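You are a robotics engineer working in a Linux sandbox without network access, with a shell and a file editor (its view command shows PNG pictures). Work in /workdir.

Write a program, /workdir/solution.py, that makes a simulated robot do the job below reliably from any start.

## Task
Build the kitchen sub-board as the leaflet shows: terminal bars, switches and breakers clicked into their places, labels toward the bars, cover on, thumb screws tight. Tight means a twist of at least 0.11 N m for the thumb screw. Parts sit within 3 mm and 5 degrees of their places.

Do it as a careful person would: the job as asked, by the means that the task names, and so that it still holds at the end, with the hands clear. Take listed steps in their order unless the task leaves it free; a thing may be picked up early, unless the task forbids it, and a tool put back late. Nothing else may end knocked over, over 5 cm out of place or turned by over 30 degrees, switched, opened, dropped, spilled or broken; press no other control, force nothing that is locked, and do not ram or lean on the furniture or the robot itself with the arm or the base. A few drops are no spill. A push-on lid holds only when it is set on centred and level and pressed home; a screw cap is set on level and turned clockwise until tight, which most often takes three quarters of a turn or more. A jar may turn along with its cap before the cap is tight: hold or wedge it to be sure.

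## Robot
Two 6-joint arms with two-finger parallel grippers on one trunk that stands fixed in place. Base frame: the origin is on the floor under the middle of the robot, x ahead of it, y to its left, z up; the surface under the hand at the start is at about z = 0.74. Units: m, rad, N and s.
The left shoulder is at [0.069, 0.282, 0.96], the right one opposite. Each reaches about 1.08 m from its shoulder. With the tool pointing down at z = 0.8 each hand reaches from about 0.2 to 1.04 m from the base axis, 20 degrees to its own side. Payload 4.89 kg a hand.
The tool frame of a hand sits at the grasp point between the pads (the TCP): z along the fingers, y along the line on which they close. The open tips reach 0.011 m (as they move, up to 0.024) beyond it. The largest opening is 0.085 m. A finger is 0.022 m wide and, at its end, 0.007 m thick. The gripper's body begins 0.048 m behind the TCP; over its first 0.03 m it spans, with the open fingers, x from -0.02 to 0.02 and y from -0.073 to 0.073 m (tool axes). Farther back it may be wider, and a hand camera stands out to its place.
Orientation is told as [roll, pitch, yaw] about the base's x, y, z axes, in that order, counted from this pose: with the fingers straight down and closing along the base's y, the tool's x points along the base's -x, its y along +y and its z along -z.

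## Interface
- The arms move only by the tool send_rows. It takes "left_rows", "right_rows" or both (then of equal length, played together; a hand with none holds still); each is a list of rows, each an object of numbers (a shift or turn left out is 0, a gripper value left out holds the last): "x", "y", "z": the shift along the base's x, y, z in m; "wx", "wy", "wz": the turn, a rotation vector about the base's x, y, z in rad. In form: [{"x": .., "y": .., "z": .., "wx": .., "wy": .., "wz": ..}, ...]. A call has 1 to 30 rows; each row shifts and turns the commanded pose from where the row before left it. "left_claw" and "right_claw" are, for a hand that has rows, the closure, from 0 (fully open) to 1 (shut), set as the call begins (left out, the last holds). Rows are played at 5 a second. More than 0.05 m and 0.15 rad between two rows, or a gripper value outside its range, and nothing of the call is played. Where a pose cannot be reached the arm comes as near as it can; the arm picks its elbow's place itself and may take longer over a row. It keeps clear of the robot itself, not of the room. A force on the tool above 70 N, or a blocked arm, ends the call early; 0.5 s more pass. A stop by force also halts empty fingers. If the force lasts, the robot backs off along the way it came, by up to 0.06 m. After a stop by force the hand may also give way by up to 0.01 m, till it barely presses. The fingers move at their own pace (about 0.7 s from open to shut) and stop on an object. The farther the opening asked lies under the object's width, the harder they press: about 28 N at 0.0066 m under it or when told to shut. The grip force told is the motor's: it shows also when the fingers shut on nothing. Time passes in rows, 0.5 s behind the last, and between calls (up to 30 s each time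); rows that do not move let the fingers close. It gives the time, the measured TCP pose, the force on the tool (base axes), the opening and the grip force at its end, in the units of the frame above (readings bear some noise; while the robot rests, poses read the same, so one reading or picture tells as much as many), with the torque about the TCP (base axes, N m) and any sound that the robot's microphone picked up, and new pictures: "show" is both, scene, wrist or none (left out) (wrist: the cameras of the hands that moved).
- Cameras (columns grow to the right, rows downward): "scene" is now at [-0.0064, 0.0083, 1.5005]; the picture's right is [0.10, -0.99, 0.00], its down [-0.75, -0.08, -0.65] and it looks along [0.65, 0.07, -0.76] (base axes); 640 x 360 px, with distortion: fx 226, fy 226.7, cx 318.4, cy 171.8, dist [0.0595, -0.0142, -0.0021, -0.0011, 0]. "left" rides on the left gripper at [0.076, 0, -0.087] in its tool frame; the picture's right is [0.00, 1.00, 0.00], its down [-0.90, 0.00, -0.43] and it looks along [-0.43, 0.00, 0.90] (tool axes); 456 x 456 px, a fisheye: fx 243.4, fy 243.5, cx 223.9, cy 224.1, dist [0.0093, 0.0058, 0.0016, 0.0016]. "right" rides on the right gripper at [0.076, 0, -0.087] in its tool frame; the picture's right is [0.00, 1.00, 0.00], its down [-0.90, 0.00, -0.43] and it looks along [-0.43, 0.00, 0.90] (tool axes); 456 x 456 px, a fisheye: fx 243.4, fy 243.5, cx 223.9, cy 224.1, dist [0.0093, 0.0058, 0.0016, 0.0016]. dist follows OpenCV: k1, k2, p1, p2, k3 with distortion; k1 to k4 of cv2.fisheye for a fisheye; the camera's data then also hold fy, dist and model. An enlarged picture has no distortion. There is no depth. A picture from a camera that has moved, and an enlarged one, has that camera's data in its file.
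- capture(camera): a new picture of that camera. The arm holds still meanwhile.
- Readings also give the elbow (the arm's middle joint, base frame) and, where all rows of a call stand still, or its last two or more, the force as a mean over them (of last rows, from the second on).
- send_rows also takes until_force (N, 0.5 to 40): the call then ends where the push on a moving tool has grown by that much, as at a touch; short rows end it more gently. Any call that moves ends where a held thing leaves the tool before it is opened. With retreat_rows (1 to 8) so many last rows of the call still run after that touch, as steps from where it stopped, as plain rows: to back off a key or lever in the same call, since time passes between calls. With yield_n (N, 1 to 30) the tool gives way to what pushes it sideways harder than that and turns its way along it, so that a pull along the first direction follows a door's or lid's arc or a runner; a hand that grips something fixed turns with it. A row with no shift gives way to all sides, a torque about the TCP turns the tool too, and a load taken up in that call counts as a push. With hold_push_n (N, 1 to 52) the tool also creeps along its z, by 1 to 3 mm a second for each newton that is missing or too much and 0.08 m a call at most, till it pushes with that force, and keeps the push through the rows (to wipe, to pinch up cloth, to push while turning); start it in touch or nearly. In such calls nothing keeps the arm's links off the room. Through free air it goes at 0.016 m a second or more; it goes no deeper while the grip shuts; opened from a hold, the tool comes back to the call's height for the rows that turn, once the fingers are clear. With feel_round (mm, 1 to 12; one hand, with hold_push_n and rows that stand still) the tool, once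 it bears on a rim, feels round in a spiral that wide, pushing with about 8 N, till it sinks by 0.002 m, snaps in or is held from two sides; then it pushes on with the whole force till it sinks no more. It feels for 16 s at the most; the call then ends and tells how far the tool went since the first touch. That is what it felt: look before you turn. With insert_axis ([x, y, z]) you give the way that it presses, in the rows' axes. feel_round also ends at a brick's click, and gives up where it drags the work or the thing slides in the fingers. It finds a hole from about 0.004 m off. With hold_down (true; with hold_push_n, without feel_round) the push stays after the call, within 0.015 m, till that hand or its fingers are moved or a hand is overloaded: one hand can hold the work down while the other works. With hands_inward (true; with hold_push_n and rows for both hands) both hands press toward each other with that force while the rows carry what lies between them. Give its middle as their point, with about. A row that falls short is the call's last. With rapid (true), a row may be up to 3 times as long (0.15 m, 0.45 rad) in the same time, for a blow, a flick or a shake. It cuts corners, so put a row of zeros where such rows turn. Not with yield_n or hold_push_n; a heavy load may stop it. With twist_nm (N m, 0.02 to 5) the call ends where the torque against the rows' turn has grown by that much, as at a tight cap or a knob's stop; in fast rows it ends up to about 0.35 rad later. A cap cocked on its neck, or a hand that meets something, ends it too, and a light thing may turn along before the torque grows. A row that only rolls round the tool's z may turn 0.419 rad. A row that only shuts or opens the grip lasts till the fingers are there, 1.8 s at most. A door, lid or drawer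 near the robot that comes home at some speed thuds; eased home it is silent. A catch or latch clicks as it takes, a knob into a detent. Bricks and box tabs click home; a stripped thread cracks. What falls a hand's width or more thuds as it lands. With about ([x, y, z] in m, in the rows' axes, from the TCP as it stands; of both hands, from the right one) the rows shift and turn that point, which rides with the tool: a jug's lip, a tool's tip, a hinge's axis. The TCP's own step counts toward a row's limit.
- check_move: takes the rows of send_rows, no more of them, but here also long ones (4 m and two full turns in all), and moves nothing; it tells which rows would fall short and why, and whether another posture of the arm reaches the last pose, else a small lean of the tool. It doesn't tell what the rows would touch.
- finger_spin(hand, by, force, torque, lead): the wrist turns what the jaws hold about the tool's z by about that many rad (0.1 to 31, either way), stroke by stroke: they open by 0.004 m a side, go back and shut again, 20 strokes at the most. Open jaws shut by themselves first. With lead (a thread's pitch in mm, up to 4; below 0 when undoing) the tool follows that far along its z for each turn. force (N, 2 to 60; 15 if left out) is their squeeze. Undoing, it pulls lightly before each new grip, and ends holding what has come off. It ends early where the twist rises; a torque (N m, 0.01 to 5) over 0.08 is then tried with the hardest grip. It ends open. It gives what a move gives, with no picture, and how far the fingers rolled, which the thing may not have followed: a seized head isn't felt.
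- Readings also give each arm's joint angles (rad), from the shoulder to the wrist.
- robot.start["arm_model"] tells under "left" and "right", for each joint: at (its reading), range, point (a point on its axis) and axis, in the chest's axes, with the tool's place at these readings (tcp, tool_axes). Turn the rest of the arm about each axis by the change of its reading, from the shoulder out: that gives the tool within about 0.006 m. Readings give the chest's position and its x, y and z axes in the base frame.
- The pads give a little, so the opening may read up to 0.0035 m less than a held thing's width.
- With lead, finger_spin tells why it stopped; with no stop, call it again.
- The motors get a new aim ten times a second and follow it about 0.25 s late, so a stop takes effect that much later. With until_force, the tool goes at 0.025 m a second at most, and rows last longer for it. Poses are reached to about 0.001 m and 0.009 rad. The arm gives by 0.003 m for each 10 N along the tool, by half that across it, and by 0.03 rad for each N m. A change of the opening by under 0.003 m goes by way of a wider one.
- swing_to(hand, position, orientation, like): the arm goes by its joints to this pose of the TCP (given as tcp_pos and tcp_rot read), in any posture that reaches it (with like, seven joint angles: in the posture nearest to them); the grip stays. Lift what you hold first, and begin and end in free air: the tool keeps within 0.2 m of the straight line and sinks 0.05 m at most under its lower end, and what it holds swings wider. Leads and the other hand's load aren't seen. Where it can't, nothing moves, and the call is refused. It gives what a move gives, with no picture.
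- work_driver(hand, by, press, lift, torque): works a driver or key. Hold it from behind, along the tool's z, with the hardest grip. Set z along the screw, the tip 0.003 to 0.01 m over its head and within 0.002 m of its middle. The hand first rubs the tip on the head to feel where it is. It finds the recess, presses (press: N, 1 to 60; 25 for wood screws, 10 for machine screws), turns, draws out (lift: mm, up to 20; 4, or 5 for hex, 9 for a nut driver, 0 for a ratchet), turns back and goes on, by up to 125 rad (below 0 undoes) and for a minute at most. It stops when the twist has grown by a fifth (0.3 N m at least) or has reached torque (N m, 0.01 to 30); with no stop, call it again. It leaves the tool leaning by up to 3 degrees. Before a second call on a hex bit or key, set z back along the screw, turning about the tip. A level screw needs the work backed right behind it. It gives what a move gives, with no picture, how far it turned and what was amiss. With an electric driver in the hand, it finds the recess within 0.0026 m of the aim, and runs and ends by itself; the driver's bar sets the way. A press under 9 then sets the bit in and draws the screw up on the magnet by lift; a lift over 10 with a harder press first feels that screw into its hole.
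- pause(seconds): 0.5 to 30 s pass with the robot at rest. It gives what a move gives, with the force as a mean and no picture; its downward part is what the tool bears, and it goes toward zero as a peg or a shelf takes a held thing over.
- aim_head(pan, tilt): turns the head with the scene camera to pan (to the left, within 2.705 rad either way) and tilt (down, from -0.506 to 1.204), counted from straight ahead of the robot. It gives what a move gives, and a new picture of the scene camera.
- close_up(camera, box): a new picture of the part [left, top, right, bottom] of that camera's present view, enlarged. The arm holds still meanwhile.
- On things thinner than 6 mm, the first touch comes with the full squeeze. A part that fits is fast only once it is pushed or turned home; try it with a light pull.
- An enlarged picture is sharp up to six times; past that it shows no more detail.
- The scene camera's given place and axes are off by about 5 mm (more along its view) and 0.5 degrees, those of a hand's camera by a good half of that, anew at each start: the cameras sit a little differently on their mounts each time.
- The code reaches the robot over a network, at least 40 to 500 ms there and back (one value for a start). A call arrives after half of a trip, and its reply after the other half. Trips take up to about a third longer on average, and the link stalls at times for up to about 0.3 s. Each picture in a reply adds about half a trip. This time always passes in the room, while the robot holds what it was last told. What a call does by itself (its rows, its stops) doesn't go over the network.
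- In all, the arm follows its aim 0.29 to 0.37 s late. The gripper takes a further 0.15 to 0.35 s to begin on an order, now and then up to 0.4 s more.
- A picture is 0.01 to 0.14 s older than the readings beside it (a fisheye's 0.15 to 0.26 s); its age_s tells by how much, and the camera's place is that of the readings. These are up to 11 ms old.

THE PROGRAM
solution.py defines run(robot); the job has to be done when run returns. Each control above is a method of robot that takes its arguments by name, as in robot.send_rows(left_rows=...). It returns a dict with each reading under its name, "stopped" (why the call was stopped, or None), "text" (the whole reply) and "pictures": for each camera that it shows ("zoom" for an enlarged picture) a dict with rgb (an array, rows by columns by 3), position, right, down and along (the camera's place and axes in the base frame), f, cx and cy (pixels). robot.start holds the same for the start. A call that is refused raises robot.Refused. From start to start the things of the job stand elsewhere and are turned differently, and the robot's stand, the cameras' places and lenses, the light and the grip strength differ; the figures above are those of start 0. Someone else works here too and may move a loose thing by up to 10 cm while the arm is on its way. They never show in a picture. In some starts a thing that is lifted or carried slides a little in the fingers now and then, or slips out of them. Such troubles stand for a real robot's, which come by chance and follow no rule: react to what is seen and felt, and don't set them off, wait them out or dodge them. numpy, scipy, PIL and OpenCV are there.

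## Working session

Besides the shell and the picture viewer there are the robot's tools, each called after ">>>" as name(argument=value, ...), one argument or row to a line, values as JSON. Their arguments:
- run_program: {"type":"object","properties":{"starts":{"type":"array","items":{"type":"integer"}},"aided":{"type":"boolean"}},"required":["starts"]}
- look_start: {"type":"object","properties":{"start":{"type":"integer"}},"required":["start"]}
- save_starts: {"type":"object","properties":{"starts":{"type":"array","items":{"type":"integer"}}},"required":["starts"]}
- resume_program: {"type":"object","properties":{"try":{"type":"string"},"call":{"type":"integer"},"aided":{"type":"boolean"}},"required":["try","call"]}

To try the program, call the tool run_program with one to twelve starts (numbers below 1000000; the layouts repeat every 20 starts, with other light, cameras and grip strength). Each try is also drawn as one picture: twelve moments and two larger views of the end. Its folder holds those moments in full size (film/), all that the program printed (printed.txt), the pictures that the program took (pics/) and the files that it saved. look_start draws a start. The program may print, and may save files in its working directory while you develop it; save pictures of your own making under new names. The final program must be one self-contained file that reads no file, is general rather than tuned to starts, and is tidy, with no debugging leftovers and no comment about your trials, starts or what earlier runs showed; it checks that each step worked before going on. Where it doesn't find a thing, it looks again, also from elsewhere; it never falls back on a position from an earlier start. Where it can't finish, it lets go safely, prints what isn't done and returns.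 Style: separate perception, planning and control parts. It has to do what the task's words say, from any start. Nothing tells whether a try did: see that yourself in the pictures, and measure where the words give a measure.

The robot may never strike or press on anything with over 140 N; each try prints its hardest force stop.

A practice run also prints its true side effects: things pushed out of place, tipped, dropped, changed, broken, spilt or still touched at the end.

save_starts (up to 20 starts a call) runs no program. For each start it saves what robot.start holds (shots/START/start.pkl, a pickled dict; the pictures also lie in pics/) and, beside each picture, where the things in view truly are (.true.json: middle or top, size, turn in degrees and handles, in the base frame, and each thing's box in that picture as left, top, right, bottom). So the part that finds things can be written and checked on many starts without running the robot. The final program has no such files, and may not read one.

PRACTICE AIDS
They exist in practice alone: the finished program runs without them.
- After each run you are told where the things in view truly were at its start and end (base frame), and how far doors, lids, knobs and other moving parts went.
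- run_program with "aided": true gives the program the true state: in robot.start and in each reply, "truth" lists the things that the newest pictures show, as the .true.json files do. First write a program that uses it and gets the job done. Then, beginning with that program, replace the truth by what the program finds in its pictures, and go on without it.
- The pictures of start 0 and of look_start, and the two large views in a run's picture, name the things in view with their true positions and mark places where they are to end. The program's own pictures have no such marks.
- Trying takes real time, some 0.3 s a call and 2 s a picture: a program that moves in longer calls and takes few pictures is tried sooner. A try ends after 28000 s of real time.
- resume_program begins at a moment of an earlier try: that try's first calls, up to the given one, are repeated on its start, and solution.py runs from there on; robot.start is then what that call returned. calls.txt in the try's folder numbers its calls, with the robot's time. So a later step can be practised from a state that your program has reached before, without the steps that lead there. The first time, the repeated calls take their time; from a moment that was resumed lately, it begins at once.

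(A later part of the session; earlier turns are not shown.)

```bash
cd /workdir && cat src/d_scene.py src/e_planning.py
```

```text
SURE_FIT, GOOD_FIT, FAIR_FIT, POOR_FIT = 0.68, 0.56, 0.45, 0.3
WORK_AREA, CELL = np.array([(0.26, -0.72), (1.2, 0.85)]), 5 * MM
ODD_UPS = tuple(unit(np.array(up, float)) for up in itertools.product((-1, 0, 1), repeat=3)
                if 0 < np.abs(up).sum() < 3)


def table_grid(area):
    return np.dstack(np.meshgrid(*(np.arange(*span, CELL) for span in area.T), indexing="ij"))


def top_view(sights, colour, grid, z, clearance=0.0):
    """How much of the colour shows over each point of the grid, where the sight is clear beyond it."""
    like, seen = np.zeros((2, *grid.shape[:2]))
    for sight in sights:
        pixels, clear = sight.clear_beyond(np.dstack([grid, np.full(grid.shape[:2], z)]))
        like += (clear > clearance) * sight.view.like(COLOURS.index(colour), pixels) ** 2
        seen += clear > clearance
    return like / (seen + 0.5)


def colour_spots(sights, thing, grid, table_z, unexplained):
    """The few places where a patch of the thing's colour and size shows, best first."""
    size = thing.shape.radius / CELL
    evidence = 0
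    for height in np.array([0.2, 0.5, 0.9]) * thing.shape.corners[:, 2].max() + 5 * MM:
        like = top_view(sights, thing.colour, grid, table_z + height, 0.09 * unexplained)
        here, about = (ndimage.gaussian_filter(like, width * size, mode="constant") for width in (0.45, 1.4))
        evidence = np.maximum(evidence, here ** 2 / (here + 4 * about + 1e-6))
    peaks = (evidence == ndimage.maximum_filter(evidence, int(size) + 3)) & (evidence > 0.08 * evidence.max())
    return grid[peaks][np.argsort(-evidence[peaks])][:5]


def rough_poses(sights, thing, place, ups):
    """The resting poses around a place whose colours agree best, best first."""
    shape = thing.shape
    span = np.linspace(-0.45, 0.45, 11) * shape.radius
    steps = np.array([(x, y, 0, 0, 0, 0) for x in span for y in span])
    guesses = []
    for up in ups:
        turns = np.pi * 2 / (thing.symmetry if abs(up[2]) > 0.99 else 1)
        for yaw in np.arange(0, turns, np.pi / 15):
            pose = resting(shape, up, yaw, place)
            poses = moved(shape, pose, steps)
            scores = colour_scorer(sights, shape, pose, 200)(poses)
            guesses.append((scores.max(), poses[scores.argmax()]))
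    chosen = []
    for _, pose in sorted(guesses, key=lambda guess: -guess[0]):
        if len(chosen) < 4 and all(apart(pose, other)[1] > 0.5 for other in chosen):
            chosen.append(pose)
    return chosen


def refine(sights, shape, pose, spread, rough=False):
    """Fits colours and then edges, from a pose that may be some way off. A rough fit is judged by its colours."""
    pose = fit_colours(sights, shape, pose, spread)
    fit = fit_edges(sights, shape, pose, spread, reach=max(2.5, 0.06 * shape.radius / MM))
    return Fit(fit.pose, fit.colours, fit.colours, fit.seen) if rough else fit


def free_doubt(thing):
    """How far a thing may lie from the nearest of the poses that a search tries."""
    size = thing.shape.radius / MM
    if not isinstance(thing, Part):
        return doubt((0.08 * size, 0.08 * size, 2), (0.004, 0.004, 0.08))
    tilt = min(0.15, 7 / size)
    return doubt((0.08 * size + 1, 0.08 * size + 1, 4), (tilt, tilt, 0.1))


def follow_up(sights, shape, pose, small, large):
    """Fits a pose that is most likely right to within small, but may be off by large."""
    fit = fit_edges(sights, shape, pose, small, reach=1.5)
    for factor in (0.5, 1.5):
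        if fit.merit < SURE_FIT:
            fit = max(fit, refine(sights, shape, pose, factor * large), key=lambda fit: fit.merit)
    return fit


def levelled(pose, table_z):
    """The pose set flat on the table."""
    return shift(*pose[:2, 3], table_z) @ turn(Z * np.arctan2(pose[1, 0], pose[0, 0]))


def squared(hold, planned):
    """A part's pose in the tool once the pads have centred it and turned its faces parallel to them."""
    middle = apply(inv(planned), 0.015 * Z)
    pose = swing(hold[:3, :3] @ planned[1, :3], Y) @ frame(hold[:3, :3])
    return shift(*(apply(hold, middle) * (1, 0, 1) - apply(pose, middle))) @ pose


class Scene:
    """What is known of the table top."""

    def __init__(self):
        self.table_z, self.area = 0.74, WORK_AREA.copy()
        self.box = back_box()
        self.parts = leaflet_parts()
        self.stands = [leaflet_stand("leaflet stand"), leaflet_stand("other stand")]
        self.boards = [parts_board("first board"), parts_board("second board")]
        self.block = screw_block()
        self.fitted = []

    @property
    def loose(self):
        return [part for part in self.parts if part not in self.fitted]

    def known(self, *but):
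        things = [self.box, *self.stands, *self.boards, self.block, *self.loose]
        return [thing for thing in things if thing.pose is not None and thing not in but]

    def join(self, part):
        """From now on the part counts as a piece of the box."""
        self.fitted.append(part)
        self.box.shape = self.box.shape.with_parts([(part.shape, part.seat)])

    def sights(self, views, thing):
        return [Sight(view, self.known(thing, *self.boards, self.block)) for view in views]

    def obstacles(self, *but):
        table = Solids(shift(0.8, 0, self.table_z - 0.05)[None], np.array([[0.6, 1.5, 0.05]]), np.zeros(1))
        return Solids.joined([table] + [t.shape.solids(t.margin).at(t.pose) for t in self.known(*but)])

    def has_room(self, thing, pose):
        """Whether the thing can be there: on the table, and not inside anything that is known."""
        middle = apply(pose, thing.shape.middle)
        if (middle[:2] != np.clip(middle[:2], *self.area)).any() or middle[2] < self.table_z:
            return False
        twins = [other for other in self.known(thing) if other.colour == thing.colour]
        if any(np.linalg.norm(twin.middle - middle) < 0.7 * thing.shape.radius for twin in twins):
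            return False
        others = [t.shape.solids().at(t.pose) for t in self.known(thing, *self.boards)]
        return not others or thing.shape.solids().at(pose).slack(Solids.joined(others)) > -9.5 * MM

    def measure_table(self, views):
        """Narrows the work area sideways to where the wooden table is."""
        grid, sights = table_grid(WORK_AREA), [Sight(view, []) for view in views]
        wood = np.maximum(*(top_view(sights, colour, grid, self.table_z) for colour in ("table", "board")))
        strips = ndimage.label(wood[grid[:, 0, 0] > 0.45].mean(0) > 0.08)[0]
        widest = np.bincount(strips, strips > 0).argmax()
        self.area[:, 1] = grid[0, strips == widest, 1][[0, -1]]

    def best_fit_at(self, thing, sights, spot, thorough=False, rough=False):
        """The best fit of the thing around a spot on the table. A thorough one also tries odd attitudes
        and places on top of other things; a rough one goes by colours alone."""
        above = np.r_[spot, self.table_z + thing.shape.middle[2]]
        near = [sight for sight in sights if sight.view.holds(above, -0.5 * thing.shape.radius / MM)]
        near.sort(key=lambda sight: sight.view.distance(above) / sight.view.f)
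        odd, best = thorough and isinstance(thing, Part), Fit()
        for height in (0.005, 0.03) if odd else (0.005 * isinstance(thing, Part),):
            place = np.r_[spot, self.table_z + height]
            for pose in rough_poses(near[:4], thing, place, ODD_UPS if odd else thing.ups) if near else ():
                fit = refine(near, thing.shape, pose, free_doubt(thing) * (2 if odd else 1), rough)
                if fit.weight > best.weight and self.has_room(thing, fit.pose):
                    best = fit
        return best

    def candidates(self, thing, views, thorough=False, rough=False):
        """Fits of the thing at the places where its colour shows, best first."""
        sights, fits = self.sights(views, thing), []
        for spot in colour_spots(sights, thing, table_grid(self.area), self.table_z, not thorough):
            fits.append(self.best_fit_at(thing, sights, spot, thorough, rough))
            if fits[-1].weight > SURE_FIT:
                break
        return sorted((fit for fit in fits if fit.weight > POOR_FIT), key=lambda fit: -fit.weight)

    def search(self, thing, views, rough=False):
        """Notes the pose of the best candidate, or None."""
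        best = (self.candidates(thing, views, rough=rough) or [Fit()])[0]
        thing.pose = best.pose
        return best

    def search_block(self, views):
        """Notes on which corner of which board the block sits, if that shows."""
        sights = self.sights(views, self.block)
        fits = [fit_edges(sights, self.block.shape, board.pose @ spin, doubt(1, 0.005))
                for board in self.boards if board.pose is not None for spin in board.spins]
        best = max(fits, key=lambda fit: fit.edges, default=Fit())
        self.block.pose = best.pose if best.edges > POOR_FIT else None
        return best

    def track(self, thing, views, least=FAIR_FIT):
        """Brings the pose of a thing that should be about where it was up to date. Tells whether it is there."""
        sights = self.sights([view for view in views if view.holds(thing.middle, -100)], thing)
        if not sights:
            return False
        if thing is self.box:
            pose, small = levelled(thing.pose, self.table_z), doubt((1.5, 1.5, 0.4), (0.002, 0.002, 0.01))
            large = doubt((6, 6, 0.4), (0.002, 0.002, 0.05))
        else:
            pose, small, large = thing.pose, doubt(1, 0.02), free_doubt(thing)
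        fit = follow_up(sights, thing.shape, pose, small, large)
        if fit.merit > least:
            thing.pose = fit.pose
        return fit.merit > least

    def track_held(self, part, view, tool):
        """The same for a part between the pads, where it can only slide and turn in their plane."""
        small = doubt((1, 0.5, 1), (0.008, 0.02, 0.008), tool[:3, :3])
        large = doubt((5, 0.5, 5), (0.02, 0.12, 0.01), tool[:3, :3])
        fit = follow_up([Sight(view, [])], part.shape, part.pose, small, large)
        if fit.merit > FAIR_FIT:
            part.pose = fit.pose
        return fit.merit > FAIR_FIT

    def calibrate(self, camera, views):
        """Fits the camera's correction, the box's pose and the table's height to views of the box."""
        box, spread = self.box, doubt((5, 5, 4), (0.001, 0.001, 0.05))
        sights = self.sights(views, box)
        pose = levelled(fit_colours(sights, box.shape, box.pose, spread), self.table_z)
        before = camera.correction
        fit = fit_edges(sights, box.shape, pose, spread, reach=6, camera=camera)
        fit = fit_edges(sights, box.shape, levelled(fit.pose, fit.pose[2, 3]), spread, reach=2, camera=camera)
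        if fit.merit < GOOD_FIT:
            camera.correction = before
            return False
        box.pose, self.table_z = fit.pose, fit.pose[2, 3]
        return True

    def confirm(self, part, view):
        """Whether the view shows the part in its seat; if so, it joins the box."""
        if not (self.track(self.box, [view]) and self.track(part, [view])):
            return False
        local = inv(part.seat) @ inv(self.box.pose) @ part.pose
        if np.linalg.norm(apply(local, part.shape.middle) - part.shape.middle) > 2.5 * MM:
            return False
        self.join(part)
        return True
# ======================================================================================
# Planning
# ======================================================================================

DOWN = frame(np.diag([-1.0, 1.0, -1.0]))    # the tool's axes with the fingers straight down
CRUISE = 0.125                              # over the table, for the lowest point that travels
MOST_LEAN = 1.0
RELEASE_GAP = 2.5 * MM
STROKE = 1.5                                # as far as the fingers can roll beside a switch
MARGINS = {"finger": 1 * MM, "link": 2 * MM, "body": 6 * MM}


class Setback(Exception):
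    """A step went otherwise than planned; it may be tried again."""


def beam(start, end, half, beyond):
    """A box around a link's axis: its pose and its half sides."""
    pose = shift(*(start + end) / 2) @ swing(Z, unit(end - start))
    return pose, (half, half, np.linalg.norm(end - start) / 2 + beyond)


class Arm:
    """Where an arm can put its hand, elbow up, and where its links then are."""
    UPPER, FORE, INSET, WRIST, HAND = 0.425, 0.392, 0.134, 0.1, 0.242
    MOST_SPAN, MOST_ROLL = 0.811, 2.85

    def __init__(self, name):
        self.name, self.side = name, 1 if name == "left" else -1
        self.base = np.array([0.06, 0.42 * self.side, 0.96])

    def _wrist(self, place, pointing):
        """The wrist's centre, the normal of the arm's plane, and the direction of the link before the hand."""
        centre = place - self.HAND * pointing
        x, y, _ = centre - self.base
        heading = np.arctan2(y, x) + self.side * np.arcsin(min(1.0, self.INSET / np.hypot(x, y)))
        across = np.array([-np.sin(heading), np.cos(heading), 0])
        return centre, across, unit(np.cross(pointing, across))

    def roll(self, pose):
        """The last joint's angle at this pose of the tool."""
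        ahead = self._wrist(pose[:3, 3], pose[:3, 2])[2]
        return np.arctan2(-pose[:3, 0] @ np.cross(ahead, pose[:3, 2]), -pose[:3, 0] @ ahead)

    def pose_at(self, place, pointing, roll):
        ahead = self._wrist(place, pointing)[2]
        x = -np.cos(roll) * ahead - np.sin(roll) * np.cross(ahead, pointing)
        return frame(np.column_stack([x, np.cross(pointing, x), pointing]), place)

    def links(self, pose):
        """The wrist and forearm as solids, or None if the pose is out of reach."""
        centre, across, ahead = self._wrist(pose[:3, 3], pose[:3, 2])
        bend = centre - self.WRIST * ahead
        end = bend + self.side * self.INSET * across
        out = end - self.base
        span = np.linalg.norm(out)
        if not 0.22 < span < self.MOST_SPAN or abs(self.roll(pose)) > self.MOST_ROLL:
            return None
        along = (self.UPPER ** 2 - self.FORE ** 2 + span ** 2) / (2 * span)
        elbow = self.base + (along * out + np.sqrt(self.UPPER ** 2 - along ** 2) * np.cross(out, across)) / span
        poses, half = zip(beam(centre + 0.05 * pose[:3, 2], centre, 0.04, 0.045), beam(centre, bend, 0.038, 0.045),
                          beam(bend, end, 0.038, 0.045), beam(end, elbow, 0.04, 0.04))
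        return Solids(np.array(poses), np.array(half), np.full(4, 8 * MM))

    def sweep(self, start, end):
        """Close-set poses from start (left out) to end, on which the last joint turns steadily."""
        rolls = self.roll(start), self.roll(end)
        turning = abs(rolls[1] - rolls[0]) + angle_between(start[:3, 2], end[:3, 2])
        count = int(max(apart(start, end)[0] / 0.0149, turning / 0.06)) + 1
        return [self.pose_at((1 - t) * start[:3, 3] + t * end[:3, 3], unit((1 - t) * start[:3, 2] + t * end[:3, 2]),
                             (1 - t) * rolls[0] + t * rolls[1]) for t in np.arange(1, count + 1) / count]


@lru_cache(maxsize=None)
def hand_solids(opening):
    shape = hand_shape(opening)
    return shape.solids(np.array([MARGINS[kind] for kind in shape.colours[:-1]]))


@dataclass
class Rig:
    """An arm, its hand's opening, and the solids of what it holds in the tool's frame."""
    arm: Arm
    opening: float
    load: Solids = None

    @property
    def solids(self):
        hand = hand_solids(round(self.opening, 4))
        return Solids.joined([hand, self.load]) if self.load else hand

    def slack(self, poses, obstacles):
        """The least spare room at these poses; -1 if one is out of reach."""
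        links = [self.arm.links(pose) for pose in poses]
        if not all(links):
            return -1.0
        return Solids.joined([self.solids.at(poses), *links]).slack(obstacles)

    def lowest(self, pose):
        solids = self.solids.at(pose)
        return (solids.poses[:, 2, 3] - (np.abs(solids.poses[:, 2, :3]) * solids.half).sum(1)).min()


def perches(rig, pose, table_z):
    """Poses over this one at travelling height, drawn back towards the shoulder more and more."""
    rise = max(0.0, table_z + CRUISE - rig.lowest(pose))
    back = unit((rig.arm.base - pose[:3, 3]) * (1, 0.3, 0))
    return [shift(*(distance * back + rise * Z)) @ pose for distance in (0, 0.025, 0.05, 0.1, 0.17, 0.26)]


def perch(rig, pose, scene, obstacles):
    """The free pose at travelling height that is nearest to this one."""
    return max(perches(rig, pose, scene.table_z), key=lambda p: min(rig.slack([p], obstacles), 0))


def route(rig, start, goal, scene, obstacles):
    """Waypoints to the goal: straight if it is near, else up, across and down."""
    allowed = min(0.0, max(rig.slack([start], obstacles), -0.02), max(rig.slack([goal], obstacles), -0.002)) - 0.5 * MM

    def free(*stops):
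        return all(rig.slack(rig.arm.sweep(a, b), obstacles) >= allowed for a, b in zip(stops, stops[1:]))

    def ways_up(pose):
        ways = []
        for top in perches(rig, pose, scene.table_z):
            rise = top[2, 3] - pose[2, 3]
            ways += [stops for stops in ([pose, shift(z=share * rise) @ pose, top] for share in (1, 0.4, 0))
                     if free(*stops)][:1]
        return ways

    if np.hypot(*(goal - start)[:2, 3]) < 0.06 and apart(start, goal)[1] < 0.3 and free(start, goal):
        return [goal]
    pairs = itertools.product(enumerate(ways_up(start)), enumerate(ways_up(goal)))
    for (_, out), (_, into) in sorted(pairs, key=lambda pair: pair[0][0] + pair[1][0]):
        if free(out[-1], into[-1]):
            return out[1:] + into[::-1]
    raise Setback("there is no free way")


@dataclass(eq=False)
class Grasp:
    tool: np.ndarray    # the tool's pose in the part's frame
    width: float
    cost: float


def face_grasps(part, axis, block, extra_cost):
    """Grasps that pinch a block of the part along an axis, from all around and at many depths."""
    span = np.reshape(block[:6], (3, 2)) * MM
    closing, width = np.eye(3)[axis], span[axis, 1] - span[axis, 0]
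    stations = [[span[k].mean()] if k == axis else np.arange(span[k, 0] + MM / 2, span[k, 1], MM) for k in range(3)]
    face = np.array(list(itertools.product(*stations)))
    enough = min(0.25 * len(face), 100)
    for tilt in np.radians(np.arange(-180, 180, 15)):
        pointing = apply(turn(closing * tilt), -Z)
        sideways = np.cross(closing, pointing)
        for depth, offset in itertools.product(np.arange(-16, 15, 2) * MM, np.arange(-12, 13, 4) * MM):
            tip = span.mean(1) + depth * pointing + offset * sideways
            behind = (tip - face) @ pointing
            touched = face[(behind > 0) & (behind < PAD_LENGTH) & (np.abs((face - tip) @ sideways) < PAD_WIDTH / 2)]
            if len(touched) >= enough:
                lever = np.hypot(*(touched.mean(0) - span.mean(1))[:2])
                cost = extra_cost + 0.6 * np.log(400 / min(len(touched), 400)) + 40 * lever + 15 * abs(offset)
                for sign in (1, -1):
                    axes = np.column_stack([sign * sideways, sign * closing, pointing])
                    yield Grasp(frame(axes, tip - fingertip(width) * pointing), width, cost)


@lru_cache(maxsize=None)
def grasps(part):
    return [grasp for pinch in part.pinches for grasp in face_grasps(part, *pinch)]


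@lru_cache(maxsize=None)
def suits(part, grasp):
    """Whether nothing of the hand but its pads meets the part."""
    hand = hand_solids(round(grasp.width + 2.6 * MM, 4)).at(grasp.tool @ shift(z=1.2 * MM))
    return hand.slack(part.shape.solids()) > 0


def standoff(part, tool, opening):
    """How far the tool, at this pose in the part's frame, has to draw back to be clear of the part."""
    return fingertip(opening) - apply(inv(tool), part.shape.corners)[:, 2].min() + 12 * MM


def lean(tool):
    return np.arccos(np.clip(-tool[..., 2, 2], -1, 1))


def tightness(slack):
    return max(0.0, 1 - slack / (5 * MM)) ** 2


def pick_cost(arm, part, tool, width, obstacles):
    """The cost of picking with the tool at this pose, and the opening to come with; None if it cannot be done."""
    closed = Rig(arm, width).slack([tool @ shift(z=MM), shift(z=0.025) @ tool], obstacles)
    if closed < 0:
        return None
    options = []
    for gap, cost in ((7 * MM, 0), (3.5 * MM, 0.5)):
        opening = min(width + 2 * gap, WIDEST)
        back = standoff(part, inv(part.pose) @ tool, opening)
        slack = Rig(arm, opening).slack([tool @ shift(z=-share * back) for share in (0, 0.5, 1)], obstacles)
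        if slack >= 0:
            options.append((cost + tightness(min(slack, closed)) + 0.03 * arm.roll(tool) ** 2, opening))
        if slack > 2 * MM:
            break
    return min(options, default=None)


def put_cost(arm, tool, width, obstacles):
    """The cost of letting go with the tool at this pose; None if it cannot be done."""
    poses = [tool, tool @ shift(z=-0.03), shift(z=0.025) @ tool, shift(z=0.06) @ tool]
    slack = Rig(arm, width + 2 * RELEASE_GAP).slack(poses, obstacles)
    return tightness(slack) + 0.03 * arm.roll(tool) ** 2 if slack >= 0 else None


def best_put(arm, targets, tool, width, obstacles):
    """Of the part's target poses, the one that suits a hold (the tool in the part's frame), with its cost."""
    best = None
    for target in sorted(targets, key=lambda t: abs(arm.roll(t @ tool)))[:8]:
        cost = put_cost(arm, target @ tool, width, obstacles)
        if cost is not None and (best is None or cost < best[0]):
            best = cost, target
            if cost < 0.3:
                break
    return best


def free_places(scene, part, near):
    """A few level places on the table or on a board with room for the part and the fingers."""
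    radius = np.hypot(*part.shape.corners[:, :2].T).max() + 8 * MM
    obstacles = scene.obstacles(part)
    places = []
    for x, y in itertools.product(np.arange(0.38, 0.8, 0.02), scene.box.pose[1, 3] + np.arange(-0.44, 0.45, 0.02)):
        z, level = scene.table_z, True
        for board in (board for board in scene.boards if board.pose is not None):
            outside = (np.abs(apply(inv(board.pose), (x, y, z))[:2]) - board.shape.spans[0, :2, 1]).max()
            level &= abs(outside) > radius + 5 * MM
            z += board.shape.spans[0, 2, 1] * (outside < 0)
        column = Solids(shift(x, y, z + 0.16)[None], np.array([[radius, radius, 0.1]]), np.zeros(1))
        foot = Solids(shift(x, y, z + 0.07)[None], np.array([[radius, radius, 0.02]]), np.zeros(1))
        room = Solids.joined([column, foot, foot.at(shift(z=-0.045))]).slack(obstacles, 0.05) if level else -1
        if room > 0:
            places.append((np.hypot(x - near[0], y - near[1]) + abs(x - 0.55) - 6 * room, (x, y, z)))
    chosen = []
    for _, place in sorted(places):
        if len(chosen) < 3 and all(np.hypot(*np.subtract(place, other)[:2]) > 0.1 for other in chosen):
            chosen.append(np.array(place))
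    return chosen


def set_down_targets(scene, part):
    """For each attitude in which the part may be set down, its poses at free places."""
    places = free_places(scene, part, part.pose[:3, 3])
    return [[resting(part.shape, up, yaw, place) for yaw in np.arange(12) * np.pi / 6]
            for up in part.rests for place in places]


@dataclass
class Transfer:
    """How a part is to be picked and where it then goes."""
    arm: Arm
    tool: np.ndarray    # the tool's pose in the part's frame
    width: float
    opening: float
    target: np.ndarray
    to_seat: bool


def level_spin(part):
    """The turn of a round part about its axis that makes its y axis level."""
    slope_x, slope_y = part.pose[2, :2]
    if part.symmetry <= 2 or np.hypot(slope_x, slope_y) < 0.3:
        return frame()
    return turn(Z * np.arctan2(slope_y, slope_x))


def best_transfer(scene, part, arms, targets, to_seat, shunned):
    """The cheapest transfer of the part to one of the targets, which differ by turns about the upright."""
    obstacles, options = scene.obstacles(part), grasps(part)
    tools = np.array([grasp.tool for grasp in options])
    put_lean = lean(targets[0] @ tools)
    costs = np.array([grasp.cost for grasp in options]) + (3 if to_seat else 1) * put_lean ** 2
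    queue = []
    for spin in (level_spin(part) @ spin for spin in part.spins):
        picks = part.pose @ spin @ tools
        fine = (lean(picks) < MOST_LEAN) & (put_lean < (part.lean if to_seat else MOST_LEAN))
        fine &= picks[:, 2, 3] + 0.012 * picks[:, 2, 2] > scene.table_z
        for arm in arms:
            total = costs + lean(picks) ** 2 + 0.7 * (arm.side * (part.pose[1, 3] - scene.box.pose[1, 3]) < 0)
            for pose in shunned:
                total = total + 2 * (np.abs(picks[:, :3, 1] @ pose[:3, 1]) > 0.9) * (picks[:, :3, 2] @ pose[:3, 2] > 0.95)
            queue += [(total[k], arm, spin, options[k]) for k in np.flatnonzero(fine)]
    best, best_cost, feasible, puts = None, np.inf, 0, {}
    for cost, arm, spin, grasp in sorted(queue, key=lambda entry: entry[0])[:3000]:
        if cost > best_cost or feasible > 30:
            break
        if not suits(part, grasp) or puts.get((arm, grasp), True) is None:
            continue
        pick = pick_cost(arm, part, part.pose @ spin @ grasp.tool, grasp.width, obstacles)
        if pick and (arm, grasp) not in puts:
            puts[arm, grasp] = best_put(arm, targets, grasp.tool, grasp.width, obstacles)
        if pick and puts[arm, grasp]:
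            feasible += 1
            put, target = puts[arm, grasp]
            if cost + pick[0] + put < best_cost:
                best_cost = cost + pick[0] + put
                best = Transfer(arm, spin @ grasp.tool, grasp.width, pick[1], target @ inv(spin), to_seat)
    return best


def seat_targets(scene, part):
    return [scene.box.pose @ part.seat @ spin for spin in part.spins]


def plan_transfer(scene, part, arms, shunned=()):
    """Takes the part to its seat if one grasp can do that; else sets it down where and how the next can."""
    plan = best_transfer(scene, part, arms, seat_targets(scene, part), True, shunned)
    for targets in () if plan else set_down_targets(scene, part):
        plan = plan or best_transfer(scene, part, arms, targets, False, shunned)
    if not plan:
        raise Setback("there is no way to grasp it")
    return plan


def plan_turning(scene, screw, arms):
    """The arm that turns a thumb screw, and its tool's pose in the box's frame in the middle of a stroke."""
    options, obstacles = [], scene.obstacles(scene.box)
    for arm, yaw in itertools.product(arms, (0, np.pi)):
        tool = screw.seat @ shift(z=(SHANK + 2) * MM + fingertip(SCREW_HEAD)) @ turn(Z * yaw) @ DOWN
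        pose = scene.box.pose @ tool
        if Rig(arm, 0.03).slack([pose @ turn(Z * STROKE * share) for share in (-0.5, 0, 0.5)], obstacles) > 0:
            options.append((abs(arm.roll(pose)) - 10 * arm.side * pose[1, 3], arm, tool))
    if not options:
        raise Setback("neither hand can turn it")
    return min(options, key=lambda option: option[0])[1:]
```

```bash
cd /workdir && cat src/f_control.py src/g_job.py
```

```text
# ======================================================================================
# Control
# ======================================================================================

ROW_KEYS = ("x", "y", "z", "wx", "wy", "wz")
WIDE_BOX = (96, 40, 352, 296)   # the part of a hand camera's picture that the fingers leave free


class Slip(Setback):
    """What was held has left the fingers."""


def thinned(start, poses):
    """As few of the close-set poses as keep each step within a row's limits."""
    kept = [start]
    for pose, following in zip(poses, poses[1:]):
        distance, angle = apart(kept[-1], following)
        if distance > 0.046 or angle > 0.135:
            kept.append(pose)
    return kept[1:] + poses[-1:]


class Hand:
    """One arm's hand: its readings, its camera and its motions."""

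    def __init__(self, robot, name):
        self.robot, self.name = robot, name
        self.arm, self.camera = Arm(name), Camera()
        self.load = self.hold = self.width = None   # what it holds, that thing's pose in the tool, how wide
        self._note(robot.start)
        picture = robot.start["pictures"].get(name) or robot.capture(camera=name)["pictures"][name]
        self.mount = inv(self.pose) @ stated_pose(picture)
        self.lens = picture["f"], np.array([picture["cx"], picture["cy"]]), picture["rgb"].shape[0]

    def _note(self, reply):
        axes = Rotation.from_euler("xyz", reply[f"{self.name}_tcp_rot"]).as_matrix()
        self.pose = frame(axes, reply[f"{self.name}_tcp_pos"]) @ DOWN
        self.opening = reply[f"{self.name}_opening"]
        if self.load:
            self.load.pose = self.pose @ self.hold
            if self.opening < self.width - 5 * MM:
                self.load = None
                raise Slip("it slipped out of the fingers")
        return reply

    @property
    def rig(self):
        load = self.load.shape.solids(2 * MM).at(self.hold) if self.load else None
        return Rig(self.arm, self.opening, load)

    def _send(self, steps, opening=None, **options):
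        options[f"{self.name}_rows"] = [dict(zip(ROW_KEYS, map(float, step))) for step in steps]
        if opening is not None:
            options[f"{self.name}_claw"] = float(np.clip(1 - opening / WIDEST, 0, 1))
        try:
            return self._note(self.robot.send_rows(**options))
        except self.robot.Refused as refusal:
            raise Setback(f"a move was refused: {refusal}") from refusal

    def _play(self, poses, rest, **options):
        steps = [step_between(a, b) for a, b in zip([self.pose, *poses], poses)]
        return self._send(steps + [np.zeros(6)] * rest, **options)

    def follow(self, waypoints):
        """Goes through the waypoints in free air and comes to rest."""
        stops = [self.pose, *waypoints]
        poses = [pose for a, b in zip(stops, stops[1:]) if max(apart(a, b)) > 1e-4
                 for pose in thinned(a, self.arm.sweep(a, b))]
        while poses:
            now, poses = line(self.pose, poses[0], 0.049, 0.148) + poses[1:24], poses[24:]
            reply = self._play(now, 0 if poses else 2)
            if apart(self.pose, now[-1])[0] > 0.01:
                raise Setback(f"the arm fell short ({reply['stopped']})")

    def settle(self, goal, within=0.35 * MM):
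        """Goes to a pose close by, and corrects until the hand is there."""
        for _ in range(4):
            distance, angle = apart(self.pose, goal)
            if distance < within and angle < 0.007:
                break
            self._play(line(self.pose, goal, 0.01, 0.05), 1)

    def feel(self, goal, force, length=5 * MM):
        """Goes straight to the goal unless the push grows by the force. Returns the reply."""
        return self._play(line(self.pose, goal, max(length, apart(self.pose, goal)[0] / 28)), 0, until_force=force)

    def spread(self, opening):
        """Sets the fingers to an opening; what they held is let go."""
        self.load = None
        if abs(opening - self.opening) > 1.5 * MM:
            self._send([np.zeros(6)] * 3, opening)

    def shut(self):
        self._send([np.zeros(6)] * 3, 0.0)

    def take(self, part, width):
        """Shuts the fingers on the part, which they centre and square up."""
        self.shut()
        if abs(self.opening - width) > 4 * MM:
            raise Setback(f"the fingers shut to {self.opening / MM:.0f} mm, not on {width / MM:.0f} mm")
        self.load, self.hold, self.width = part, inv(self.pose) @ part.pose, width

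    def roll_to(self, goal, opening, **options):
        """Sets the fingers, then rolls the hand about its own axis to the goal."""
        angle = step_between(self.pose, goal)[3:] @ goal[:3, 2]
        count = int(abs(angle) / 0.4) + 1
        rolls = [np.r_[0, 0, 0, goal[:3, 2] * angle / count]] * count
        steps = [np.zeros(6), step_between(self.pose, goal @ turn(-Z * angle)), *rolls]
        return self._send(steps, opening, **options)

    def stroke(self, middle, angle, width, twist):
        """Turns a knob clockwise by one stroke. Tells whether it took the twist."""
        self.roll_to(middle @ turn(-Z * angle / 2), width + 2 * RELEASE_GAP)
        reply = self.roll_to(middle @ turn(Z * angle / 2), 0.0, twist_nm=twist)
        return bool(reply["stopped"])

    def look(self, points=None):
        """A picture of the points, or a wide one."""
        box = WIDE_BOX
        if points is not None:
            f, centre, size = self.lens
            local = apply(inv(self.pose @ self.mount), points)
            pixels = centre + f * unit(local[:, :2]) * np.arctan2(np.hypot(*local[:, :2].T), local[:, 2])[:, None]
            low, high = np.clip([pixels.min(0), pixels.max(0)], 50, size - 50)
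            half = max((high - low).max() / 2, 38)
            middle = np.clip((low + high) / 2, half + 30, size - half - 30)
            box = np.clip([*(middle - half), *(middle + half)], 0, size)
        reply = self.robot.close_up(camera=self.name, box=[int(side) for side in box])
        return View(reply["pictures"]["zoom"], self.camera, [(hand_shape(self.opening), self.pose)])


class Head:
    def __init__(self, robot):
        self.robot, self.camera = robot, Camera()

    def look(self, pan, tilt):
        whole = self.robot.aim_head(pan=pan, tilt=tilt)["pictures"]["scene"]
        centre, half = np.array([whole["cx"], whole["cy"]]), whole["f"] * np.array([0.62, 0.35])
        box = np.clip([centre - half, centre + half], 0, whole["rgb"].shape[1::-1])
        reply = self.robot.close_up(camera="scene", box=[int(side) for side in box.ravel()])
        return View(reply["pictures"]["zoom"], self.camera)
# ======================================================================================
# The job
# ======================================================================================

STATIONS = {"left": ((0.58, 0.22), (0.81, 0.22), (0.81, 0.56), (0.58, 0.56)),
            "right": ((0.58, -0.12), (0.81, -0.12), (0.81, -0.46), (0.58, -0.46))}
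MORE_STATIONS = {"left": ((0.42, 0.3), (0.7, 0.05), (0.7, 0.4), (0.7, 0.72), (0.42, 0.6)),
                 "right": ((0.42, -0.1), (0.7, -0.29), (0.7, -0.62), (0.42, -0.45))}
STATION_HEIGHT = 0.35
SQUINTS = ((0, 0, 0), (0, 0, 1.9), (0, 0.4, 0), (0.45, 0, 0), (0, 0, -1.9), (0, -0.4, 0), (-0.3, 0, 0))
TRIES = 8
TIGHT, MOST_STROKES = 0.16, 60


class Unfinished(Exception):
    """The job cannot be finished."""


def around(thing, pose, border):
    """The corners of a box around the thing at this pose, with a border at its sides."""
    corners = apply(pose, thing.shape.corners)
    low, high = corners.min(0) - (border, border, 0), corners.max(0) + (border, border, 0)
    return np.array(list(itertools.product(*zip(low, high))))


class Job:
    def __init__(self, robot):
        self.scene = Scene()
        self.head = Head(robot)
        self.hands = {name: Hand(robot, name) for name in STATIONS}
        self.tight = []

    # ---- getting about

    def travel(self, hand, goal):
        hand.follow(route(hand.rig, hand.pose, goal, self.scene, self.scene.obstacles(hand.load)))

    def hover(self, hand, pose):
        """Brings the hand to travelling height over the pose, or as near to that as is free."""
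        self.travel(hand, perch(hand.rig, pose, self.scene, self.scene.obstacles(hand.load)))

    def station(self, x, y):
        return shift(x, y, self.scene.table_z + STATION_HEIGHT) @ DOWN

    def park(self, hand):
        goal = self.station(0.42, 0.64 * hand.arm.side)
        if apart(hand.pose, goal)[0] > 0.02:
            self.travel(hand, goal)

    def use(self, name):
        """That hand, once the other is out of its way."""
        for other in self.hands.values():
            if other.name != name:
                self.park(other)
        return self.hands[name]

    # ---- looking

    def survey(self, stations):
        """Wide pictures from the stations."""
        views = []
        for name, places in stations.items():
            for x, y in places:
                hand = self.use(name)
                self.hover(hand, self.station(x, y))
                views.append(hand.look())
        return views

    def inspect(self, thing):
        """An enlarged picture of a thing from above."""
        x, y, _ = thing.middle
        hand = self.use("left" if y > self.scene.box.pose[1, 3] else "right")
        self.hover(hand, self.station(max(x - 0.1, 0.36), y))
        return hand.look(around(thing, thing.pose, 0.03))

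    def locate(self, thing, views, thorough=False):
        """Notes the thing's pose, or None. A part that is not plain from the views is inspected."""
        scene = self.scene
        if not isinstance(thing, Part):
            scene.search(thing, views)
            return
        for fit in scene.candidates(thing, views, thorough):
            thing.pose = fit.pose
            if fit.weight > SURE_FIT:
                return
            close = self.inspect(thing)
            fit = scene.best_fit_at(thing, scene.sights([close], thing), thing.middle[:2], thorough)
            if fit.weight > GOOD_FIT:
                thing.pose = fit.pose
                scene.track(thing, [close, *views], GOOD_FIT)
                return
        thing.pose = None

    def calibrate(self, hand):
        """Finds how the hand's camera sits, from pictures of the box taken at several angles."""
        scene, box, views = self.scene, self.scene.box, []
        middle = box.middle
        for forward, sideways, roll in SQUINTS:
            pose = hand.arm.pose_at(middle, unit(np.array([forward, sideways * hand.arm.side, -1])), roll)
            pose = shift(*(middle - apply(pose @ hand.mount, 0.29 * Z))) @ pose
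            if len(views) < 5 and hand.rig.slack([pose], scene.obstacles()) > 0:
                self.travel(hand, pose)
                views.append(hand.look(around(box, box.pose, 0)))
        if not scene.calibrate(hand.camera, views):
            raise Setback("the pictures of the box do not agree")

    def find(self, things):
        """Looks for things that are not where they were, from near their last place and then from elsewhere."""
        views = []
        last = [thing.pose[:2, 3] for thing in things if thing.pose is not None]
        for thing in things:
            thing.pose = None
        near = {name: [s for s in STATIONS[name] if any(np.hypot(*(place - s - (0.05, 0))) < 0.3 for place in last)]
                for name in STATIONS}
        far = {name: [s for s in STATIONS[name] if s not in near[name]] for name in STATIONS}
        for stations, thorough in ((near, False), ({}, True), (far, False), (MORE_STATIONS, False), ({}, True)):
            views += self.survey(stations)
            for thing in things:
                if thing.pose is None and views:
                    self.locate(thing, views, thorough)
            if all(thing.pose is not None for thing in things):
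                return
        raise Setback("not found: " + ", ".join(thing.name for thing in things if thing.pose is None))

    def take_stock(self):
        """Surveys the table, calibrates both hand cameras and finds everything."""
        scene = self.scene
        views = self.survey(STATIONS)
        for hand in self.hands.values():
            self.park(hand)
        head_views = [self.head.look(pan, 0.62) for pan in (0.2, -0.3)]
        for camera in (self.head.camera, *(hand.camera for hand in self.hands.values())):
            camera.balance([view for view in views + head_views if view.camera is camera], scene.table_z)
        scene.measure_table(views)
        scene.search(scene.box, views, rough=True)
        for stand in scene.stands:
            scene.search(stand, views + head_views, rough=True)
        for name in self.hands:
            self.persist(f"calibrating the {name} camera", self.calibrate_on_box, name)
        for thing in sorted(scene.parts, key=lambda part: part.colour in ("slate", "dark")) + scene.boards:
            self.locate(thing, views)
        scene.search_block(views)

    def calibrate_on_box(self, name):
        if self.scene.box.pose is None:
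            self.find([self.scene.box])
        self.calibrate(self.use(name))

    def check_part(self, hand, part, border):
        """Brings a loose part's pose up to date. Tells whether it is still where it was."""
        before = part.pose
        if not self.scene.track(part, [hand.look(around(part, before, border))]):
            self.find([part])
        distance, angle = apart(before, part.pose)
        return distance < 4 * MM and angle < 0.08

    def check_load(self, hand, border):
        """Measures, in one picture, how the part sits in the fingers and where the box is."""
        scene, part = self.scene, hand.load
        seat = scene.box.pose @ part.seat
        view = hand.look(np.r_[around(part, part.pose, 5 * MM), around(part, seat, border)])
        if not scene.track_held(part, view, hand.pose):
            raise Setback("it does not sit in the fingers as it should")
        hand.hold = inv(hand.pose) @ part.pose
        before = scene.box.pose
        if not scene.track(scene.box, [view]):
            self.hover(hand, hand.pose)
            self.find([scene.box])
        return apart(before, scene.box.pose)[0] < 5 * MM

    # ---- handling

    def pick(self, part, shunned):
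        """Picks the part up. Returns the hand and the plan."""
        if part.pose is None:
            self.find([part])
        for _ in range(4):
            plan = plan_transfer(self.scene, part, [hand.arm for hand in self.hands.values()], shunned)
            hand = self.use(plan.arm.name)
            ready = plan.tool @ shift(z=-standoff(part, plan.tool, plan.opening))
            hand.spread(plan.opening)
            self.hover(hand, part.pose @ ready)
            if self.check_part(hand, part, 0.035):
                self.travel(hand, part.pose @ ready)
                if self.check_part(hand, part, 0.012):
                    break
        else:
            raise Setback("it is never where it was seen last")
        grip = part.pose @ plan.tool
        shunned.append(grip)
        hand.settle(part.pose @ ready, 1 * MM)
        hand.feel(grip, 4)
        if apart(hand.pose, grip)[0] > 2.5 * MM:
            hand.follow([part.pose @ ready])
            raise Setback("a finger met something on the way down")
        hand.settle(grip, 0.7 * MM)
        hand.take(part, plan.width)
        hand.hold = squared(hand.hold, inv(plan.tool))
        hand.follow([shift(z=0.025) @ hand.pose])
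        shunned.pop()
        return hand, plan

    def let_go(self, hand):
        """Opens the fingers a little and draws the hand back from the part."""
        part, opening = hand.load, hand.width + 2 * RELEASE_GAP
        back = standoff(part, inv(hand.hold), opening)
        hand.spread(opening)
        hand.follow([hand.pose @ shift(z=-back)])

    def set_down(self, hand, targets=()):
        """Sets what the hand holds down at one of the targets, or else at any free place."""
        scene, part = self.scene, hand.load
        self.hover(hand, hand.pose)
        if scene.track_held(part, hand.look(around(part, part.pose, 0.015)), hand.pose):
            hand.hold = inv(hand.pose) @ part.pose
        tool, obstacles = inv(hand.hold), scene.obstacles(part)
        for group in itertools.chain([targets], set_down_targets(scene, part)):
            choice = best_put(hand.arm, [t for t in group if lean(t @ tool) < MOST_LEAN + 0.2], tool, hand.width, obstacles)
            if choice:
                goal = choice[1] @ tool
                self.travel(hand, shift(z=0.015) @ goal)
                hand.feel(shift(z=-5 * MM) @ goal, 3, 3 * MM)
                self.let_go(hand)
                return
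        raise Setback("there is no place to set it down")

    def seated_tool(self, hand, seat):
        """Where the tool is once its load sits at this seat, if the hand has room there."""
        goal = self.scene.box.pose @ seat @ inv(hand.hold)
        if Rig(hand.arm, hand.width).slack([goal], self.scene.obstacles(hand.load)) < -1.5 * MM:
            raise Setback("held as it is, the hand has no room at the seat")
        return goal

    def insert(self, hand, seat):
        """Brings the hand's load over its seat and pushes it home."""
        part, box = hand.load, self.scene.box
        for _ in range(3):
            self.hover(hand, self.seated_tool(hand, seat))
            if self.check_load(hand, 0.08):
                break
        for attempt in range(5):
            lead_in = shift(*box.pose[:3, :3] @ part.lead_in)
            start = lead_in @ self.seated_tool(hand, seat)
            if attempt == 0:
                self.travel(hand, shift(z=max(0.0, hand.pose[2, 3] - start[2, 3])) @ start)
            hand.feel(start, 4)
            met = apart(hand.pose, start)[0] > 2 * MM
            if met:
                hand.follow([shift(z=6 * MM) @ hand.pose])
            if not self.check_load(hand, 0.05):
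                raise Setback("the box has moved")
            if not met and self.push_home(hand, self.seated_tool(hand, seat), attempt):
                return
        raise Setback("it does not go into its seat")

    def push_home(self, hand, goal, attempt):
        """One push from over the seat. Tells whether the part went home; if not, it is lifted again."""
        part = hand.load
        over = shift(z=part.lead_in[2]) @ goal
        hand.settle(over)
        force = part.push * (1 + 0.2 * attempt)
        reply = hand.feel(shift(z=-3 * MM - force * 0.3 * MM) @ goal, force, 3 * MM)
        short = hand.pose[2, 3] - goal[2, 3]
        if short < 1.5 * MM or "snap" in str(reply.get("heard")):
            if not part.clicks:
                return True
            height = hand.pose[2, 3]
            hand.feel(shift(z=4 * MM) @ hand.pose, 3, 1 * MM)
            if hand.pose[2, 3] - height < 2.2 * MM:
                return True
        hand.follow([shift(z=over[2, 3] - hand.pose[2, 3]) @ hand.pose])
        return False

    def fit(self, part, shunned):
        """Takes the part to its seat, if need be by way of other places, and checks it there."""
        scene = self.scene
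        for _ in range(4):
            hand, plan = self.pick(part, shunned)
            if plan.to_seat:
                break
            self.set_down(hand, [plan.target])
        else:
            raise Setback("setting it down does not bring it nearer to its seat")
        seat = min((part.seat @ spin for spin in part.spins),
                   key=lambda seat: apart(scene.box.pose @ seat, plan.target)[1])
        self.insert(hand, seat)
        self.let_go(hand)
        hand.spread(max(hand.opening, 0.06))
        if not scene.confirm(part, hand.look(around(part, scene.box.pose @ part.seat, 0.04))):
            raise Setback("it is not in its seat")

    def tighten(self, screw):
        """Runs a thumb screw down, stroke by stroke, until it takes the twist that makes it tight."""
        scene, box = self.scene, self.scene.box
        arm, tool = plan_turning(scene, screw, [hand.arm for hand in self.hands.values()])
        hand = self.use(arm.name)
        hand.spread(SCREW_HEAD + 2 * RELEASE_GAP)
        for height in (0.09, 0.025):
            self.travel(hand, shift(z=height) @ box.pose @ tool)
            if not scene.track(box, [hand.look(around(screw, box.pose @ screw.seat, 0.07))]):
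                raise Setback("the box has moved")
        grip = box.pose @ tool
        hand.settle(shift(z=0.02) @ grip)
        hand.feel(grip, 4)
        if apart(hand.pose, grip)[0] > 2.5 * MM:
            raise Setback("a finger met something on the way down")
        for _ in range(MOST_STROKES):
            if hand.stroke(grip, STROKE, SCREW_HEAD, TIGHT):
                break
        else:
            raise Setback("it does not get tight")
        hand.roll_to(grip, SCREW_HEAD + 2 * RELEASE_GAP)
        hand.follow([shift(z=0.03) @ hand.pose])

    def recover(self):
        """Frees both hands and brings the scene up to date."""
        for hand in self.hands.values():
            if hand.load:
                self.set_down(hand)
            self.hover(hand, hand.pose)
        views = self.survey(STATIONS)
        for thing in (self.scene.box, *self.scene.loose):
            if thing.pose is not None and not self.scene.track(thing, views):
                thing.pose = None
        for thing in (self.scene.box, *self.scene.loose):
            if thing.pose is None:
                self.locate(thing, views)
            if self.scene.box.pose is None:
                self.find([self.scene.box])

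    def persist(self, what, step, *arguments):
        """Does a step; after a setback it takes stock and tries again."""
        for attempt in range(TRIES):
            try:
                if attempt:
                    self.recover()
                return step(*arguments)
            except Setback as setback:
                print(f"{what}: {setback}")
        raise Unfinished(what)

    def build(self):
        self.take_stock()
        for part in self.scene.parts:
            if part not in self.scene.fitted:
                self.persist(f"fitting the {part.name}", self.fit, part, [])
        for screw in self.scene.parts[-2:]:
            self.persist(f"tightening the {screw.name}", self.tighten, screw)


def run(robot):
    job = Job(robot)
    job.build()
```

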